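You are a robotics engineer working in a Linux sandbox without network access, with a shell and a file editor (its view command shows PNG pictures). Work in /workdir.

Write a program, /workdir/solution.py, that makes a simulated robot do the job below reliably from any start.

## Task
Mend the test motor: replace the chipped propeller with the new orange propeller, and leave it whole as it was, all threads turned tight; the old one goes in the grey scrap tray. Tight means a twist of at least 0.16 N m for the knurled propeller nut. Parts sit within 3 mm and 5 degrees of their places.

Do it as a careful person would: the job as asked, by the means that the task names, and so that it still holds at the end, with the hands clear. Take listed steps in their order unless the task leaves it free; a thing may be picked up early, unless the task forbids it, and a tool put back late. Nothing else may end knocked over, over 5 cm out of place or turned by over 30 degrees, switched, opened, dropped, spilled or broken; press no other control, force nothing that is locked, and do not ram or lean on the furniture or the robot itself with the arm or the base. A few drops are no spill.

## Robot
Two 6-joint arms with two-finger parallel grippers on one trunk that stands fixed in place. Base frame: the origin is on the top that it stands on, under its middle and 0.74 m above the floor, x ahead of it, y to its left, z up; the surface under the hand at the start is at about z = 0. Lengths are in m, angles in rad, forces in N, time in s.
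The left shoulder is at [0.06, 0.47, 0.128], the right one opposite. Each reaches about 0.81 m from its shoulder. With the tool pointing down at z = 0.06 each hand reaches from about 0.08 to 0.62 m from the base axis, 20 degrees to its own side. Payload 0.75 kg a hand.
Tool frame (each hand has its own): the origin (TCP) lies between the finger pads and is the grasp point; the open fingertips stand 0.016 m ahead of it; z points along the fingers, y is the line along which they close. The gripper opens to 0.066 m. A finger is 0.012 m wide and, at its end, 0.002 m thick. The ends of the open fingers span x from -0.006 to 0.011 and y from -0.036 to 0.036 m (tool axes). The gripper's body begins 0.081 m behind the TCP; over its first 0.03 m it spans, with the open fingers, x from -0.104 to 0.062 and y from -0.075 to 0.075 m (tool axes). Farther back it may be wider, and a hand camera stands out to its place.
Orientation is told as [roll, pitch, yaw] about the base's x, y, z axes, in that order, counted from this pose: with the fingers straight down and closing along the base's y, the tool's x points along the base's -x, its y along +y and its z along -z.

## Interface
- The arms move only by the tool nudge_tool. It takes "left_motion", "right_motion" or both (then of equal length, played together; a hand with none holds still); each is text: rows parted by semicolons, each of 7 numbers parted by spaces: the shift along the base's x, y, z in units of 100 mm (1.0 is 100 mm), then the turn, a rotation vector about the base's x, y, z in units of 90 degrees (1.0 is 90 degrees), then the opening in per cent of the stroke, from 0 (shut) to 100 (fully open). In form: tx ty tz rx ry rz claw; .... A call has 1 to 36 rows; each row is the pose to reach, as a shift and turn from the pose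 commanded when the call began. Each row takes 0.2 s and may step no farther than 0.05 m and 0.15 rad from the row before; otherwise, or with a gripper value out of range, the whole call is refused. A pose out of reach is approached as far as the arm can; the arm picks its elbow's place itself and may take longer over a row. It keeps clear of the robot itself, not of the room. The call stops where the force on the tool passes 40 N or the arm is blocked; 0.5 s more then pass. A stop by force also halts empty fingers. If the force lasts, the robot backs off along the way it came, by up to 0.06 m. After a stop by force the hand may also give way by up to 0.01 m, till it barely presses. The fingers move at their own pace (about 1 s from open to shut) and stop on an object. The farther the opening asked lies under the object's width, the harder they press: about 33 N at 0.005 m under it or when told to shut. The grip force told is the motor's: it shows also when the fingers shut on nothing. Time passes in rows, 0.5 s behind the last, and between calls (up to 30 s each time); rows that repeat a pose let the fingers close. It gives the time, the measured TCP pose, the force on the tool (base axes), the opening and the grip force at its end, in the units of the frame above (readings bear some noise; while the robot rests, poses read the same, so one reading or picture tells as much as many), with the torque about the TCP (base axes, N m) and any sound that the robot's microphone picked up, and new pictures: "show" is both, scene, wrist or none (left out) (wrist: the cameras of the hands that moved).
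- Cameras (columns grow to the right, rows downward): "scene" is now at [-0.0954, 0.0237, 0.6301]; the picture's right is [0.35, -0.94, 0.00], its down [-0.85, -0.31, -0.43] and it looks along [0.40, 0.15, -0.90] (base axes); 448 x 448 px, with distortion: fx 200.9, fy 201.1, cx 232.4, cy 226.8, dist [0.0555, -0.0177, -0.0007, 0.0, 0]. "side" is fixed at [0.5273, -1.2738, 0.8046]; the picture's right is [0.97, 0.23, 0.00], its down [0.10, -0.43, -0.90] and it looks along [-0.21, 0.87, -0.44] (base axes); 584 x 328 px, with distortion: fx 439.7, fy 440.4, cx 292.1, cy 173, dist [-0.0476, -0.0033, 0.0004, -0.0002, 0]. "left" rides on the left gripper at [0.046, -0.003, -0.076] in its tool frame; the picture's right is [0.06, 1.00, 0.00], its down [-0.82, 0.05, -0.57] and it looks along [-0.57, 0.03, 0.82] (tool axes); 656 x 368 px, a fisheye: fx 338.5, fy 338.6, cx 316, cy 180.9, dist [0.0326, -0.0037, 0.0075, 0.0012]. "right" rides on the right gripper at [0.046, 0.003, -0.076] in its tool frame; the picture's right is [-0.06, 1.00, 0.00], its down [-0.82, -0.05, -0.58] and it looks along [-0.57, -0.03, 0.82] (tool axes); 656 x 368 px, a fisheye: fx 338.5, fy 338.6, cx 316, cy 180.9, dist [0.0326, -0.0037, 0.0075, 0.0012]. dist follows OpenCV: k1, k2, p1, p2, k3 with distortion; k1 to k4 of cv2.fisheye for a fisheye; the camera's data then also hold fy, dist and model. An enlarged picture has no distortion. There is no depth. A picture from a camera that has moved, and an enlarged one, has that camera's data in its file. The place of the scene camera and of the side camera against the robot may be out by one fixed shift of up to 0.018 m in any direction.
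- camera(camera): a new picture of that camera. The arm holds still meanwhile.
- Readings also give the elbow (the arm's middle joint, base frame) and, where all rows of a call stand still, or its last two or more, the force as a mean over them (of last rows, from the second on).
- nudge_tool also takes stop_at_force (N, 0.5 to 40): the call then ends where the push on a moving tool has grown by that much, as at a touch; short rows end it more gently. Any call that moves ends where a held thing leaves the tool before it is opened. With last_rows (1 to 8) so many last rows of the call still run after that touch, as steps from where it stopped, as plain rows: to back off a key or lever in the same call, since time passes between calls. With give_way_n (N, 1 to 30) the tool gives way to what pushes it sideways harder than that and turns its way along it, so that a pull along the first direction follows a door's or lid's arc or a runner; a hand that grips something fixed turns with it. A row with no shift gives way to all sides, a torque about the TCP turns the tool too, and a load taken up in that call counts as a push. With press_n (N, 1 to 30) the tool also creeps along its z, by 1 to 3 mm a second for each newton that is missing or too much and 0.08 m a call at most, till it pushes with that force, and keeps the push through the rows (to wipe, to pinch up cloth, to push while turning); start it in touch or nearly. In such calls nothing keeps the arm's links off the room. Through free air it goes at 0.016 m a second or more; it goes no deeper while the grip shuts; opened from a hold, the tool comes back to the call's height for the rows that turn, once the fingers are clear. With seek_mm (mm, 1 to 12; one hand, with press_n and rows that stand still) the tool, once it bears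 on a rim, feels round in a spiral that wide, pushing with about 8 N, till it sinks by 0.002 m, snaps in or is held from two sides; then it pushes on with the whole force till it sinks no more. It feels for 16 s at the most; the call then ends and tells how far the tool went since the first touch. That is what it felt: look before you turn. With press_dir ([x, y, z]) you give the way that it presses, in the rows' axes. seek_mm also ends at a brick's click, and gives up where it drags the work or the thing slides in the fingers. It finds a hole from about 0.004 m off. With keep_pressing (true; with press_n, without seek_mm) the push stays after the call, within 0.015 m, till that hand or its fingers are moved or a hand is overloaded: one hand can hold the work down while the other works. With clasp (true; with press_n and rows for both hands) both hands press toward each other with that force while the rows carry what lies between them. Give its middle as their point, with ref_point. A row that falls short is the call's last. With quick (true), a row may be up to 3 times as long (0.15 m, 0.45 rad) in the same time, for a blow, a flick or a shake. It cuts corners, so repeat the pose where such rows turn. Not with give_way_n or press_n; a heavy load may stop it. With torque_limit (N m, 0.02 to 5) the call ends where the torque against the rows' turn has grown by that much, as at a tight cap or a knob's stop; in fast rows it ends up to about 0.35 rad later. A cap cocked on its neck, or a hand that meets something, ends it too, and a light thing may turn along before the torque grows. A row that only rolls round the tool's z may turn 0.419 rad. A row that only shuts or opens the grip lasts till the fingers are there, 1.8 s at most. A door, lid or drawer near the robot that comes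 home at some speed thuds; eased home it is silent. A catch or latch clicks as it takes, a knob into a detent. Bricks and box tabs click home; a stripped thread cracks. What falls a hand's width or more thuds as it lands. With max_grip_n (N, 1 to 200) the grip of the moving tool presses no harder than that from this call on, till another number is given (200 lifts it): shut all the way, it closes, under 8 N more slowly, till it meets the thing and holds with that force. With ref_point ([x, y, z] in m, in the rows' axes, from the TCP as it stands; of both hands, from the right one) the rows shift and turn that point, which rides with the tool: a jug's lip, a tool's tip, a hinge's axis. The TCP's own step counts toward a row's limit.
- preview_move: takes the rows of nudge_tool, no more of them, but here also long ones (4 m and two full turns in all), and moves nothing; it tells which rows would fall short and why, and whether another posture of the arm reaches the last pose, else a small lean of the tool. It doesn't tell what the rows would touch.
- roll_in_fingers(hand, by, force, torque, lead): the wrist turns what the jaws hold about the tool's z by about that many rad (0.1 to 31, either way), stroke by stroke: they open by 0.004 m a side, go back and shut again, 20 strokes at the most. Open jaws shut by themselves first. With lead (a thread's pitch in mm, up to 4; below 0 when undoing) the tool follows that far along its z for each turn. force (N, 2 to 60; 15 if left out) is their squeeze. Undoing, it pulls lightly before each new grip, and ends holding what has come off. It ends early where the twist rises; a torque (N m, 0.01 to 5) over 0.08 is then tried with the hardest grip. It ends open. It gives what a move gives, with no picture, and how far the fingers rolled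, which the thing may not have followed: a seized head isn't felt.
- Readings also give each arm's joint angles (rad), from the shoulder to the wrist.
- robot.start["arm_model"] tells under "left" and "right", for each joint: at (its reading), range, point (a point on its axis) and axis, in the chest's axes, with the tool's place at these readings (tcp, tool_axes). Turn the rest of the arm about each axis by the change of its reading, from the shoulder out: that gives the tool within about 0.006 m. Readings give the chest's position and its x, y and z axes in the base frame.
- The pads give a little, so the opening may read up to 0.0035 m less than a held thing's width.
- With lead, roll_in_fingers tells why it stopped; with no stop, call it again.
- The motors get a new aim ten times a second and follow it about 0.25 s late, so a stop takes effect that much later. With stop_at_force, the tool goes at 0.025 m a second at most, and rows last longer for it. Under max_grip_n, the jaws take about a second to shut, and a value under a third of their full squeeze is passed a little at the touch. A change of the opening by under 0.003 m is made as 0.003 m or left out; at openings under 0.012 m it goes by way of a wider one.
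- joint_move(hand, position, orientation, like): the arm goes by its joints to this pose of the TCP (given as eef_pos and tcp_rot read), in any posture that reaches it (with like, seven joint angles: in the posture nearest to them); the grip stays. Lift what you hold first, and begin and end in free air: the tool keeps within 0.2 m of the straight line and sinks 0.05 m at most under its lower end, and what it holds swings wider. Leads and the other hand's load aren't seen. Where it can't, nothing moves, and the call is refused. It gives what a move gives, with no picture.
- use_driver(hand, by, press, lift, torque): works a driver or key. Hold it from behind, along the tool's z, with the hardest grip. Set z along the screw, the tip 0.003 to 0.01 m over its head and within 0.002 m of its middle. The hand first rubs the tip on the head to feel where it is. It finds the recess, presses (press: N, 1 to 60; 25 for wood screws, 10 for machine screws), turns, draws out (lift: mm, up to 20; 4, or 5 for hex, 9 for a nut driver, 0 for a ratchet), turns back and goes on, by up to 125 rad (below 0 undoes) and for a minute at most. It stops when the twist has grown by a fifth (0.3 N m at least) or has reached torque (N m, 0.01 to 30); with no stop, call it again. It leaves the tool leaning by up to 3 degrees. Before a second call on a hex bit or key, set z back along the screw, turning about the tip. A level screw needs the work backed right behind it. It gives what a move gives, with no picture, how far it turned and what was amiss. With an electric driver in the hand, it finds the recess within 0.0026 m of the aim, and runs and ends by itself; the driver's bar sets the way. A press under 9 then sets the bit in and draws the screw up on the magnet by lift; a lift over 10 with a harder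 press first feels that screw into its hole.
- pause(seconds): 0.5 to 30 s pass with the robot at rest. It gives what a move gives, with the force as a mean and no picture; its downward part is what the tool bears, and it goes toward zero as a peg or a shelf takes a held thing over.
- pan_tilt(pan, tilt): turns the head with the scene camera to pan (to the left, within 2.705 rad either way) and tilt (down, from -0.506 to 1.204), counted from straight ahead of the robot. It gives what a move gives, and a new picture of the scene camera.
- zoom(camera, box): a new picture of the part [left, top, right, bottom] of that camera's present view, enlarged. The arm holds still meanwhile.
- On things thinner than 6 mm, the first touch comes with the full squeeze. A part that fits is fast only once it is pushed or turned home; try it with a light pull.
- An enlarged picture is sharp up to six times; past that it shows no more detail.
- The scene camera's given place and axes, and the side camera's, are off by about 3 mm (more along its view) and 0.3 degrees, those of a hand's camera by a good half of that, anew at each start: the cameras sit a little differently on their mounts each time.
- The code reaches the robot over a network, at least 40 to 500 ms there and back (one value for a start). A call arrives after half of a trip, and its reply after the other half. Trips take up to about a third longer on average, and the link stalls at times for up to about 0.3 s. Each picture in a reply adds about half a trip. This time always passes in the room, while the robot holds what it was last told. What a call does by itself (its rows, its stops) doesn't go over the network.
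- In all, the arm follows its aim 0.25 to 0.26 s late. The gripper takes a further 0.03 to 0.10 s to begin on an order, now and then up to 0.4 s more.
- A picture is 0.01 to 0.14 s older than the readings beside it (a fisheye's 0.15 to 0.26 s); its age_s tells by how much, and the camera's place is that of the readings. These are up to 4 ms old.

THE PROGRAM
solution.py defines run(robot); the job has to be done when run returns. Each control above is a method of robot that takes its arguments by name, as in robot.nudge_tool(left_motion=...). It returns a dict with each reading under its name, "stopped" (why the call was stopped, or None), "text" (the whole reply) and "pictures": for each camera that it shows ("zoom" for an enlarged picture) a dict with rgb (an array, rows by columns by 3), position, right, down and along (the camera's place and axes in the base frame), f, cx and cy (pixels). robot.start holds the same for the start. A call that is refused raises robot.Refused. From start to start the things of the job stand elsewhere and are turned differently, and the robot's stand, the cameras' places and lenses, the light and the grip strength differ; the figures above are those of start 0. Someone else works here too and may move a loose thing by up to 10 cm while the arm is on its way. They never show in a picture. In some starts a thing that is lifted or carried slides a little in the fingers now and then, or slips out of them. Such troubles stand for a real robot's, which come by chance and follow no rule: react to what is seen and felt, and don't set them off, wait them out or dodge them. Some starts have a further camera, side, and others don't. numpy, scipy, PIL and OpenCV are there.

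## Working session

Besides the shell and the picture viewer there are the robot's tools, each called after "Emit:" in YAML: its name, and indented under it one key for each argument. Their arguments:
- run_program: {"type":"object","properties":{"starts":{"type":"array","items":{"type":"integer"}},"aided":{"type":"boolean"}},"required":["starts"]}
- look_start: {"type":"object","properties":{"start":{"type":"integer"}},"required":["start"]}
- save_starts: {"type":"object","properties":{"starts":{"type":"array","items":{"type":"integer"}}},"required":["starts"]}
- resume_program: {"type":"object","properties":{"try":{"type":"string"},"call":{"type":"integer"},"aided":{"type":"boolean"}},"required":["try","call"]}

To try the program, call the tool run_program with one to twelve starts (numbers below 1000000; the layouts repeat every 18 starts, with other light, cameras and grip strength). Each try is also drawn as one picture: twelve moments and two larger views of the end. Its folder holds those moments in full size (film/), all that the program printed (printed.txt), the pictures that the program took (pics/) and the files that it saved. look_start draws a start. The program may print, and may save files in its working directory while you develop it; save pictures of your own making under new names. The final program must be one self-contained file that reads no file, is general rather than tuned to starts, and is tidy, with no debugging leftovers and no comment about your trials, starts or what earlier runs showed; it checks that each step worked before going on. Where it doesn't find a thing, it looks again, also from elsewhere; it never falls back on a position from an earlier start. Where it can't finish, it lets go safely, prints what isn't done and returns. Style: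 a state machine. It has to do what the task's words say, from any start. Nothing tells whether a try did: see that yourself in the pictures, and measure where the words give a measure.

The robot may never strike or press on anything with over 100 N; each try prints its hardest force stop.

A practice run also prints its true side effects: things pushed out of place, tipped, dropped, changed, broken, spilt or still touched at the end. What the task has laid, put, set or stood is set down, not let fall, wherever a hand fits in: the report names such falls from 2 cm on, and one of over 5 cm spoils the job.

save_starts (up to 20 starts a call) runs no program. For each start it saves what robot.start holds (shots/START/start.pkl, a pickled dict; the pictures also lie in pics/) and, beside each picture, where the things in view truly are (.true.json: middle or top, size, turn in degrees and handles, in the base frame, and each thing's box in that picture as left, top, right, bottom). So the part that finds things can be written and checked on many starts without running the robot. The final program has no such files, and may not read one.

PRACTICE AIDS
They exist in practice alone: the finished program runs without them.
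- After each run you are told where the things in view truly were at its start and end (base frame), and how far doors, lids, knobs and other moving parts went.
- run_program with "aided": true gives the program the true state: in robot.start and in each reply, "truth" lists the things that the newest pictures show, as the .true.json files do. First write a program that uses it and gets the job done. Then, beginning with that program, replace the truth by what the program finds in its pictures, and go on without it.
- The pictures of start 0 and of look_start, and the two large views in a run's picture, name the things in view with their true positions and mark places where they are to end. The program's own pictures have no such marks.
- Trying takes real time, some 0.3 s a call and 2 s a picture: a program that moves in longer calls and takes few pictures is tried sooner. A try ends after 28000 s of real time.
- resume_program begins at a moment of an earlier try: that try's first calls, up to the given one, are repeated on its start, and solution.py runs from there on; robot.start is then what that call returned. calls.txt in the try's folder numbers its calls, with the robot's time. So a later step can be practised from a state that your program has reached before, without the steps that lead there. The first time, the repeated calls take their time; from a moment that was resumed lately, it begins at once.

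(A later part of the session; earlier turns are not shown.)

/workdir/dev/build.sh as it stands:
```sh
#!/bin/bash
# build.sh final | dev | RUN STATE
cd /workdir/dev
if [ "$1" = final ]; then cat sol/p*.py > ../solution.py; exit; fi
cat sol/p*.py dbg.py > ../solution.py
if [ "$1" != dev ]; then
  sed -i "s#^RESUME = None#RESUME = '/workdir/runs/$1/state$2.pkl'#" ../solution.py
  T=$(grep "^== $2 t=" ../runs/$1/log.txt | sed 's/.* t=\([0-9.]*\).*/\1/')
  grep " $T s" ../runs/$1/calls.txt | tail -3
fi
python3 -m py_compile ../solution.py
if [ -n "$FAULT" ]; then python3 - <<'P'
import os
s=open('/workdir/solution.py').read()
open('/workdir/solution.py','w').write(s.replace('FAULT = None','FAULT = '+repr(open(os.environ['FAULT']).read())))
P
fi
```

View /workdir/pics/m.png

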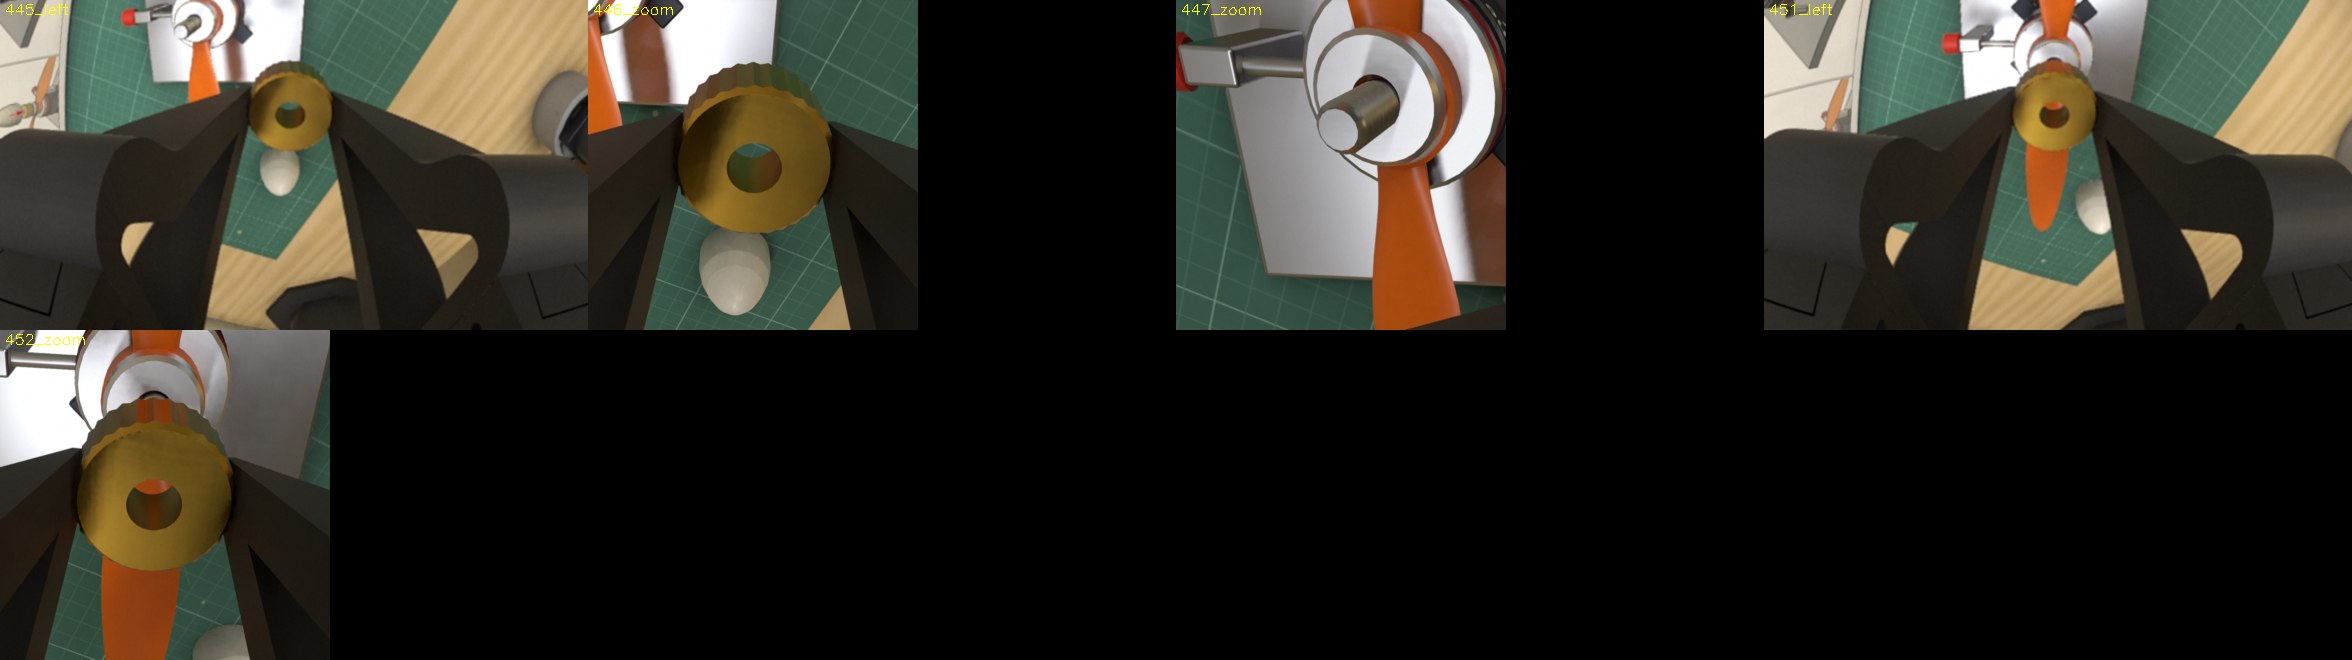

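```bash
cd /workdir/dev; cat sol/p1_view.py sol/p2_grid.py sol/p3_edges.py sol/p4_find.py
```

```text
# ---------------------------------------------------------------- cameras

class View:
    """A picture with its lens and the camera's pose."""

    def __init__(self, picture):
        self.rgb = np.asarray(picture["rgb"])
        self.size = np.array(self.rgb.shape[1::-1])
        self.place = np.array(picture["position"], float)
        u, _, vt = np.linalg.svd(np.column_stack([picture[k] for k in ("right", "down", "along")]))
        self.axes = u @ vt
        self.focal = np.array([picture["f"], picture.get("fy", picture["f"])], float)
        self.centre = np.array([picture["cx"], picture["cy"]], float)
        self.model = picture.get("model")
        self.dist = picture.get("dist")
        self.tone = 50 * np.log(self.rgb.astype(np.float32) + 12)

    def pixels(self, points):
        """Pixels of points given in the camera's axes."""
        x, y, z = np.moveaxis(points, -1, 0)
        if self.model == "fisheye":
            r = np.hypot(x, y) + 1e-12
            t = np.arctan2(r, z)
            gain = t * np.polyval([*self.dist[3::-1], 1], t * t) / r
            u, v = x * gain, y * gain
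        else:
            u, v = x / np.maximum(z, 1e-4), y / np.maximum(z, 1e-4)
            if self.model:
                k1, k2, p1, p2, k3 = self.dist
                r2 = np.minimum(u * u + v * v, 3.0)
                gain = np.polyval([k3, k2, k1, 1], r2)
                u, v = (u * gain + 2 * p1 * u * v + p2 * (r2 + 2 * u * u),
                        v * gain + 2 * p2 * u * v + p1 * (r2 + 2 * v * v))
        return np.stack([u, v], -1) * self.focal + self.centre

    def project(self, points):
        return self.pixels((np.asarray(points, float) - self.place) @ self.axes)

    def rays(self, pixels):
        """Unit directions of pixels, found by walking along the lens model."""
        slopes = np.zeros_like(pixels, float)
        for _ in range(30):
            rays = np.column_stack([slopes, np.ones(len(slopes))])
            slopes += (pixels - self.pixels(rays)) / self.focal
        return rays / np.linalg.norm(rays, axis=1, keepdims=True) @ self.axes.T

    def shows(self, pixels, margin=0):
        return np.all((pixels >= margin) & (pixels <= self.size - 1 - margin), axis=-1)

    def along_ray(self, points, z):
        """The points at height z that look the same as the given ones."""
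        rays = points - self.place
        return self.place + rays * (z - self.place[2]) / rays[..., 2:]

    def outline(self, points, tangents):
        """Pixels and unit normals of points on a curve."""
        pixels = self.project(points)
        step = self.project(points + 1e-4 * tangents) - pixels
        step /= np.linalg.norm(step, axis=1, keepdims=True) + 1e-12
        return pixels, np.column_stack([step[:, 1], -step[:, 0]])


def sample(image, pixels, border=cv2.BORDER_REPLICATE):
    pixels = np.asarray(pixels, np.float32)
    return cv2.remap(image, pixels[..., 0], pixels[..., 1], cv2.INTER_LINEAR, borderMode=border)


class Plan:
    """A level square, on which pictures are drawn as seen from above."""

    def __init__(self, view, centre, half, cell):
        self.cell = cell
        steps = np.arange(-round(half / cell), round(half / cell) + 1) * cell
        self.x, self.y = np.meshgrid(centre[0] + steps, centre[1] + steps, indexing="ij")
        self.z = centre[2]
        self.pixels = view.project(np.dstack([self.x, self.y, np.full_like(self.x, self.z)]))
        self.seen = view.shows(self.pixels)

    def draw(self, image):
        return sample(image, self.pixels)

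    def distance(self, place):
        return np.hypot(self.x - place[0], self.y - place[1])

    def best(self, score):
        k = np.unravel_index(score.argmax(), score.shape)
        return np.array([self.x[k], self.y[k], self.z]), float(score[k])


def is_green(rgb):
    r, g, b = cv2.split(cv2.GaussianBlur(rgb.astype(np.float32), (0, 0), 1.2) + 2)
    return (g > 1.17 * r) & (g > b) & (b > 0.5 * g) & (g > 25)


# ---------------------------------------------------------------- the mat's grid

FINE, COARSE = 0.01, 0.05


def grid_lines(view):
    """Two layers: how much lighter the mat is than its surroundings, and where it shows."""
    mask = cv2.erode(is_green(view.rgb).astype(np.uint8), np.ones((5, 5), np.uint8)).astype(np.float32)
    grey = view.rgb.astype(np.float32).sum(2) + 10
    base = cv2.GaussianBlur(grey * mask, (0, 0), 4) / (cv2.GaussianBlur(mask, (0, 0), 4) + 1e-4)
    return np.dstack([np.clip(grey / (base + 1e-3) - 1, -0.15, 0.25) * mask, mask])


def grid_patches(view, lines, on_mat, cells):
    """Windowed patches of the mat from above: middle, x values, y values and line pattern."""
    middle = np.round(view.place + view.axes[:, 2] * view.place[2] * 0.6, 3)
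    plan = Plan(view, at(middle, 0), 0.24, 0.001)
    both = plan.draw(lines) * (plan.seen & on_mat(plan.x, plan.y))[..., None]
    window = np.outer(*[np.hanning(cells + 2)[1:-1]] * 2)
    starts = range(0, len(both) - cells, cells // 2)
    for i in starts:
        for j in starts:
            pattern, weight = (both[i:i + cells, j:j + cells, k] * window for k in (0, 1))
            total = weight.sum()
            if total > 0.45 * window.sum():
                xs, ys = plan.x[i:i + cells, 0], plan.y[0, j:j + cells]
                middle = np.array([weight.sum(1) @ xs, weight.sum(0) @ ys, 0]) / total
                yield middle, xs, ys, (pattern - weight * pattern.sum() / total) / total


def on_table(view, change, rays):
    """Where rays meet the table, once the camera is shifted and turned by change."""
    place, rays = view.place + change[:3], rays @ (turn_by(change[3:]) @ view.axes).T
    return place[:2] - rays[:, :2] * (place[2] / rays[:, 2])[:, None]


def move_view(view, change):
    view.place, view.axes = view.place + change[:3], turn_by(change[3:]) @ view.axes


def match_line_spacing(view, lines, on_mat):
    """Set the camera's height and axes by the spacing and direction of the lines."""
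    sweep, found = np.arange(-24.0, 25.0), []
    for middle, xs, ys, pattern in grid_patches(view, lines, on_mat, 56):
        for axis in (0, 1):
            fx, fy = sweep + (axis == 0) / FINE, sweep + (axis == 1) / FINE
            power = np.abs(np.exp(-2j * np.pi * np.outer(fx, xs)) @ pattern @ np.exp(-2j * np.pi * np.outer(ys, fy)))
            i, j = np.unravel_index(power.argmax(), power.shape)
            if 0 < min(i, j) and max(i, j) < len(sweep) - 1 and power[i, j] > 0.002:
                found.append([*middle, axis, fx[i] + peak_offset(*power[i - 1:i + 2, j]),
                              fy[j] + peak_offset(*power[i, j - 1:j + 2])])
    if len(found) < 8:
        return False
    found = np.array(found)
    pick = np.arange(len(found)), found[:, 3].astype(int)
    rays = [(found[:, :3] + step - view.place) @ view.axes for step in ([0, 0, 0], [0.002, 0, 0], [0, 0.002, 0])]

    def residuals(x):
        here, along_x, along_y = (on_table(view, np.r_[0, 0, x], r)[pick] / (0.002 * FINE) for r in rays)
        return np.r_[along_x - here - found[:, 4], along_y - here - found[:, 5]]

    move_view(view, np.r_[0, 0, robust_fit(residuals, 1.5, [0.015, 0.1, 0.1, 0.1])[0]])
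    return True


def match_line_places(view, lines, on_mat):
    """Move the camera till the fine lines lie on whole centimetres; gives the share that does."""
    patches = list(grid_patches(view, lines, on_mat, 36))
    if len(patches) < 25:
        return 0.0
    middles = np.array([patch[0] for patch in patches])
    waves = np.array([[pattern.sum(1) @ np.exp(2j * np.pi * xs / FINE), pattern.sum(0) @ np.exp(2j * np.pi * ys / FINE)]
                      for _, xs, ys, pattern in patches])
    weight = np.minimum(np.abs(waves) / (np.median(np.abs(waves)) + 1e-12), 1.3)
    common = np.angle((np.exp(1j * np.angle(waves)) * weight).sum(0)) * FINE / (2 * np.pi)
    wanted = middles[:, :2] - np.angle(waves) * FINE / (2 * np.pi) + common
    rays = (middles - view.place) @ view.axes
    change, left = robust_fit(lambda x: (nearest(on_table(view, x, rays) - wanted, 0, FINE) * weight).ravel(),
                              0.0004, [0.02, 0.02, 0.01, 0.05, 0.05, 0.05])
    move_view(view, change - np.r_[common, 0, 0, 0, 0])
    return float(np.mean(np.abs(left) < 0.0008 * weight.ravel()))


def match_coarse_lines(view, lines, on_mat):
    """Shift the camera by whole fine cells till the bold lines lie on multiples of their spacing."""
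    count = round(COARSE / FINE)
    votes = np.zeros((2, count))
    for _, xs, ys, pattern in grid_patches(view, lines, on_mat, 36):
        for axis, (values, profile) in enumerate(((xs, pattern.sum(1)), (ys, pattern.sum(0)))):
            line = np.round(values / FINE).astype(int)
            close = np.abs(values / FINE - line) < 0.16
            np.add.at(votes[axis], line[close] % count, profile[close])
    view.place = view.place - at(votes.argmax(1) * FINE, 0)


def register(view, on_mat):
    """Correct a view's pose by the grid, at once or by way of the lines' spacing; else it stays as it was."""
    place, axes, lines = view.place, view.axes, grid_lines(view)
    best, pose = 0.78, None
    for rounds in (0, 2):
        view.place, view.axes = place, axes
        if best < 0.92 and all(match_line_spacing(view, lines, on_mat) for _ in range(rounds)):
            share = [match_line_places(view, lines, on_mat) for _ in range(3)][-1]
            if share > best:
                best, pose = share, (view.place, view.axes)
    view.place, view.axes = pose or (place, axes)
    if pose:
        match_coarse_lines(view, lines, on_mat)
        view.place = at(nearest(view.place[:2], place[:2], COARSE), view.place[2])
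    return pose is not None


# ---------------------------------------------------------------- edges and shapes

def peak_offset(before, peak, after):
    return 0.5 * (before - after) / np.minimum(before - 2 * peak + after, -1e-12)


def fit_edges(view, model, prior, reaches, rising=False):
    """Fit the unknowns of model, which gives pixels and normals, to the picture's edges.

    Gives the unknowns and the share of the outline that lies on an edge.
    """
    image, x, share = cv2.GaussianBlur(view.tone, (0, 0), 0.8), np.zeros(len(prior)), 0.0
    for reach in reaches:
        pixels, normals = model(x)
        steps = np.arange(-reach - 1, reach + 1.01, 0.5)
        across = sample(image, pixels[:, None] + steps[None, :, None] * normals[:, None])
        steps, rise = steps[2:-2], across[:, 4:] - across[:, :-4]
        rise = rise.mean(2) if rising else np.linalg.norm(rise, axis=2)
        k = np.clip((rise * np.exp(-0.5 * (steps / reach / 1.2) ** 2)).argmax(1), 1, len(steps) - 2)
        before, peak, after = (rise[np.arange(len(k)), k + j] for j in (-1, 0, 1))
        good = (peak > 4) & (peak >= before) & (peak >= after) & view.shows(pixels, reach)
        if good.sum() < 8:
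            return x, 0.0
        edge = pixels + (steps[k] + 0.5 * peak_offset(before, peak, after))[:, None] * normals
        x, left = robust_fit(lambda x: ((model(x)[0] - edge) * normals).sum(1)[good], max(0.7, reach / 4), prior, x)
        share = float(np.sum(np.abs(left) < max(1.2, reach / 3)) / len(good))
    return x, share


def polyline(corners, counts):
    """Points and tangents along straight edges."""
    points, tangents = [], []
    for a, b, count in zip(corners, corners[1:], counts):
        points.append(a + np.linspace(0.08, 0.92, count)[:, None] * (b - a))
        tangents.append(np.tile((b - a) / np.linalg.norm(b - a), (count, 1)))
    return np.vstack(points), np.vstack(tangents)


def rectangle(centre, yaw, half_length, half_width):
    along, across = heading(yaw) * half_length, heading(yaw + math.pi / 2) * half_width
    corners = [centre + i * along + j * across for i, j in ((1, 1), (-1, 1), (-1, -1), (1, -1), (1, 1))]
    return polyline(corners, [round(half / 0.0015) for half in (half_length, half_width) * 2])


def circles(centre, radii, count=72):
    angles = np.arange(count) * 2 * math.pi / count
    spokes = np.column_stack([np.cos(angles), np.sin(angles), 0 * angles])
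    return np.vstack([centre + r * spokes for r in radii]), np.tile(np.cross(UP, spokes), (len(radii), 1))


def edge_field(view, plan):
    """Edge directions from above, as vectors of the doubled angle whose length levels off at one."""
    image = cv2.GaussianBlur(plan.draw(view.tone), (0, 0), 1.3)
    gx, gy = (cv2.Sobel(image, cv2.CV_32F, j, i, scale=1.3 / 8) for i, j in ((1, 0), (0, 1)))
    strength = ((gx * gx + gy * gy).sum(2) + 4) / (plan.seen + np.float32(1e-9))
    return (gx * gx - gy * gy).sum(2) / strength, (2 * gx * gy).sum(2) / strength


def mean_over(layer, cell, points, weights=1.0):
    """For each place of a plan, the weighted mean of a layer over points laid round that place."""
    half = int(np.abs(points[:, :2]).max() / cell) + 3
    kernel = np.zeros((2 * half + 1,) * 2, np.float32)
    np.add.at(kernel, tuple((np.round(points[:, :2] / cell).astype(int) + half).T), weights / len(points))
    return cv2.filter2D(np.float32(layer), -1, cv2.GaussianBlur(kernel, (0, 0), 0.6), borderType=cv2.BORDER_CONSTANT)


def votes(field, cell, points, tangents):
    """For each place of a plan, how well an outline round it follows the edges (up to one)."""
    x, y = tangents[:, 0], tangents[:, 1]
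    return mean_over(field[0], cell, points, y * y - x * x) + mean_over(field[1], cell, points, -2 * x * y)


# ---------------------------------------------------------------- finding things

PLATE_HALF, PLATE_TOP = 0.0635, 0.012
BLADE_HEIGHT, SHAFT_TIP, TIP_RADIUS = 0.083, 0.122, 0.00295
TRAY_HALVES, TRAY_RIM, TRAY_FLOOR = (0.134, 0.0415), 0.022, 0.004
SPINNER_SHAPE = np.array([[0, 19.9], [8, 19.6], [16, 19.3], [22, 17.3], [28, 15.2], [33, 13.9], [38, 11.5],
                          [42, 8.8], [45, 6.0], [47, 3.2], [48, 0]]) / 1000
BLADE_SHAPE = np.array([[20, 6.6], [40, 10.5], [55, 11.5], [70, 11.1], [90, 9.2], [105, 6.5]]) / 1000
FINGER_SHAPE = np.array([[11.4, 43.6, 0.6], [8.9, 33, 17.4], [-1.3, 33, 17.4], [-6.3, 33, -12.1]]) / 1000


def orangeness(rgb):
    r, g, b = cv2.split(cv2.GaussianBlur(rgb.astype(np.float32), (0, 0), 0.7) + 4)
    return np.clip((r / g - 1.42) / 0.2, 0, 1) * (g > 1.1 * b) * (r > 60)


def greyness(rgb):
    r, g, b = cv2.split(cv2.GaussianBlur(rgb.astype(np.float32), (0, 0), 1.0) + 4)
    return ((r > 0.85 * g) & (r < 1.55 * b)).astype(np.float32)


def tint_round(view, bore, radius):
    """Green over red and blue over green on the face round a bore."""
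    r, g, b = np.median(sample(view.rgb, view.project(circles(bore, [radius])[0])[None])[0], 0) + 4.0
    return np.array([g / r, b / g])


def is_black(rgb):
    return (cv2.GaussianBlur(rgb, (0, 0), 1.0).max(2) < 85) & ~is_green(rgb)


def finger_offset(view, place, axes):
    """Where the open fingers show, in the tool's axes, against where they should; and how well they fit."""
    def model(x):
        sides = []
        for side in (1, -1):
            points, tangents = polyline(FINGER_SHAPE * [1, side, 1], (25, 25, 35))
            sides.append(view.outline(place + (points + x) @ axes.T, -side * tangents @ axes.T))
        return tuple(np.vstack(part) for part in zip(*sides))

    return fit_edges(view, model, [0.003] * 3, (12, 6, 3, 2), rising=True)


def find_rectangle(view, guess, span, halves, yaws, cell, solid=False):
    """The best level, grey rectangle near a guess: its middle, its yaw and the share of its edges that shows.

    Of a solid one, the lower edges that face the camera count as well.
    """
    def edges(middle, yaw):
        points, tangents = rectangle(middle, yaw, *halves)
        facing = (np.cross(tangents, UP) * (view.place - points)).sum(1) > 0.15 * view.place[2]
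        lower = facing & solid
        return np.vstack([points, points[lower] * [1, 1, 0]]), np.vstack([tangents, tangents[lower]])

    plan = Plan(view, guess, span + math.hypot(*halves) + 0.02, cell)
    field, grey, found = edge_field(view, plan), plan.draw(greyness(view.rgb)), []
    for yaw in yaws:
        inside = np.vstack([rectangle(np.zeros(3), yaw, halves[0] - k, halves[1] - k)[0] for k in (0.008, 0.02)])
        points, tangents = edges(guess, yaw)
        score = votes(field, cell, view.along_ray(points, guess[2]) - guess, tangents) + 0.3 * mean_over(grey, cell, inside)
        found.append((*plan.best(np.where(plan.distance(guess) <= span, score, -1)), yaw))
    middle, _, yaw = max(found, key=lambda entry: entry[1])
    points, tangents = edges(middle, yaw)

    def model(x):
        turn = turn_by(x[2] * UP).T
        return view.outline((points - middle) @ turn + middle + at(x, 0), tangents @ turn)

    x, share = fit_edges(view, model, [0.005, 0.005, 0.05], (5, 3, 2))
    return middle + at(x, 0), yaw + x[2], share


def find_plate(view, guess, span, yaw=None):
    """The middle and yaw of the stand's plate, and the share of its edges that shows."""
    halves, guess = (PLATE_HALF, PLATE_HALF), at(guess, PLATE_TOP)
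    if yaw is None:
        guess, yaw, _ = find_rectangle(view, guess, span, halves, np.radians(np.arange(0, 90, 4)), 0.002, True)
        span = 0.02
    return find_rectangle(view, guess, span, halves, yaw + np.radians(np.arange(-6, 7, 1.5)), 0.001, True)


def blade_points(yaw, radii):
    return np.outer(np.r_[radii, -np.asarray(radii)], heading(yaw))


def blade_direction(view, hub):
    """The yaw of the blades round a hub, and how fully orange they show along it.

    What is black may be a finger in front of a blade, so it counts neither for nor against.
    """
    def mean_at(layer, points, yaws):
        pixels = view.project(hub + points @ Rotation.from_rotvec(-np.outer(yaws, UP)).as_matrix())
        return (sample(layer, pixels) * view.shows(pixels)).mean(1)

    orange, yaws = orangeness(view.rgb), np.radians(np.arange(0, 180, 1.0))
    fullness = mean_at(orange, blade_points(0, np.arange(0.035, 0.09, 0.002)), yaws)
    yaws = yaws[fullness.argmax()] + np.radians(np.arange(-18, 18, 0.2))
    blade = np.array([[r, k * np.interp(r, *BLADE_SHAPE.T), 0]
                      for r in np.arange(0.024, 0.1, 0.003) for k in np.linspace(-0.97, 0.97, 25)])
    evidence = orange - (1 - orange) * ~is_black(view.rgb)
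    return yaws[mean_at(evidence, np.vstack([blade, -blade]), yaws).argmax()], float(fullness.max())


def propeller_candidates(view, guess, span, count=5):
    """Middles of the long orange things on the table, the likeliest first."""
    plan = Plan(view, guess, span + 0.15, 0.002)
    orange, score = plan.draw(orangeness(view.rgb)) * plan.seen, -1
    for yaw in np.radians(np.arange(0, 180, 3)):
        blades = blade_points(yaw, np.arange(0.02, 0.112, 0.002))
        beside = heading(yaw + math.pi / 2) * 0.02
        around = np.vstack([blades + beside, blades - beside, np.tile(blade_points(yaw, np.arange(0.12, 0.14, 0.002)), (5, 1))])
        score = np.maximum(score, mean_over(orange, plan.cell, blades) - mean_over(orange, plan.cell, around))
    score = np.where(plan.distance(guess) <= span, score, -1)
    for _ in range(count):
        place, best = plan.best(score)
        if best > 0.3:
            yield place
        score[plan.distance(place) < 0.06] = -1


def ring_votes(view, radii, guess, span, cell):
    plan = Plan(view, guess, span + max(radii) + 5 * cell, cell)
    score = votes(edge_field(view, plan), cell, *circles(np.zeros(3), radii, 360))
    return plan.best(np.where(plan.distance(guess) <= span, score, -1))


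def find_ring(view, radii, guess, span, slack=0.0, cell=0.00025):
    """The middle of a level ring near a guess whose height is known within slack, and how well it fits."""
    heights = guess[2] + 0.002 * np.arange(-round(slack / 0.002), round(slack / 0.002) + 1)
    middle, score = max((ring_votes(view, radii, view.along_ray(guess, z), span, cell) for z in heights),
                        key=lambda entry: entry[1])
    reach = max(2, round(0.0005 * view.focal[0] / np.linalg.norm(middle - view.place)))
    x, _ = fit_edges(view, lambda x: view.outline(*circles(middle + x, radii)),
                     [0.003, 0.003, max(slack, 1e-5)], (reach + 1, reach))
    return middle + x, score


def ring_on_shaft(view, radii, axis, heights):
    """The height at which a ring sits on the shaft, and how well it fits."""
    middle, score = max((ring_votes(view, radii, at(axis, z), 0.0003, 0.00025) for z in heights), key=lambda entry: entry[1])
    x, _ = fit_edges(view, lambda x: view.outline(*circles(middle + x, radii)), [0.0002, 0.0002, 0.002], (4, 3))
    return middle[2] + x[2], score


def ring_tilt(view, radii, middle, hinge):
    """The middle of a ring that may be tilted about a hinge, and that tilt."""
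    points, tangents = circles(np.zeros(3), radii)

    def model(x):
        turn = turn_by(x[3] * hinge).T
        return view.outline(middle + x[:3] + points @ turn, tangents @ turn)

    x, _ = fit_edges(view, model, [0.003, 0.003, 0.003, 0.2], (8, 5, 3))
    return middle + x[:3], x[3]


def spinner_outline(view, top):
    """Pixels and outward normals of the outline of a spinner with its point at top."""
    depth = SPINNER_SHAPE[-1, 0]
    surface = np.vstack([circles(UP * (z - depth), [r], 90)[0] for z, r in SPINNER_SHAPE])
    pixels = view.project(top + surface)
    normals = circles(np.zeros(3), [1.0], 90)[0][:, :2]
    return pixels[(pixels @ normals.T).argmax(0)], normals


def find_spinner(view, guess, span, slack=0.0):
    """The point of an upright spinner near a guess whose height is known within slack, and how well it fits."""
    pixels, _ = spinner_outline(view, guess)
    middle = guess - UP * SPINNER_SHAPE[-1, 0] / 2
    rim = view.along_ray(view.place + view.rays(pixels), middle[2])
    sides = np.roll(rim, -3, 0) - np.roll(rim, 3, 0)
    plan = Plan(view, middle, span + 0.045, 0.0007)
    score = votes(edge_field(view, plan), plan.cell, rim - middle, sides / np.linalg.norm(sides, axis=1)[:, None])
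    score += 0.5 * mean_over(plan.draw(greyness(view.rgb)), plan.cell, 0.8 * (rim - middle))
    top = at(plan.best(np.where(plan.distance(middle) <= span, score, -1))[0], guess[2])
    x, share = fit_edges(view, lambda x: spinner_outline(view, top + x), [0.003, 0.003, max(slack, 1e-5)], (10, 6, 4))
    return top + x, share


def likeness(before, after, place, half):
    """How alike two pictures show the edges round a place (up to one)."""
    plans = [(view, Plan(view, place, half, 0.001)) for view in (before, after)]
    a, b = (np.ravel(edge_field(view, plan)) for view, plan in plans)
    return float(a @ b / np.linalg.norm(a) / np.linalg.norm(b))
```

```bash
cd /workdir/dev; ./build.sh final; awk 'length>120' ../solution.py | wc -l; python3 -m pyflakes ../solution.py 2>&1 | head; rm -rf sol_bak2; cp -r sol sol_bak2
```

```text
9
python3.13: No module named pyflakes
```

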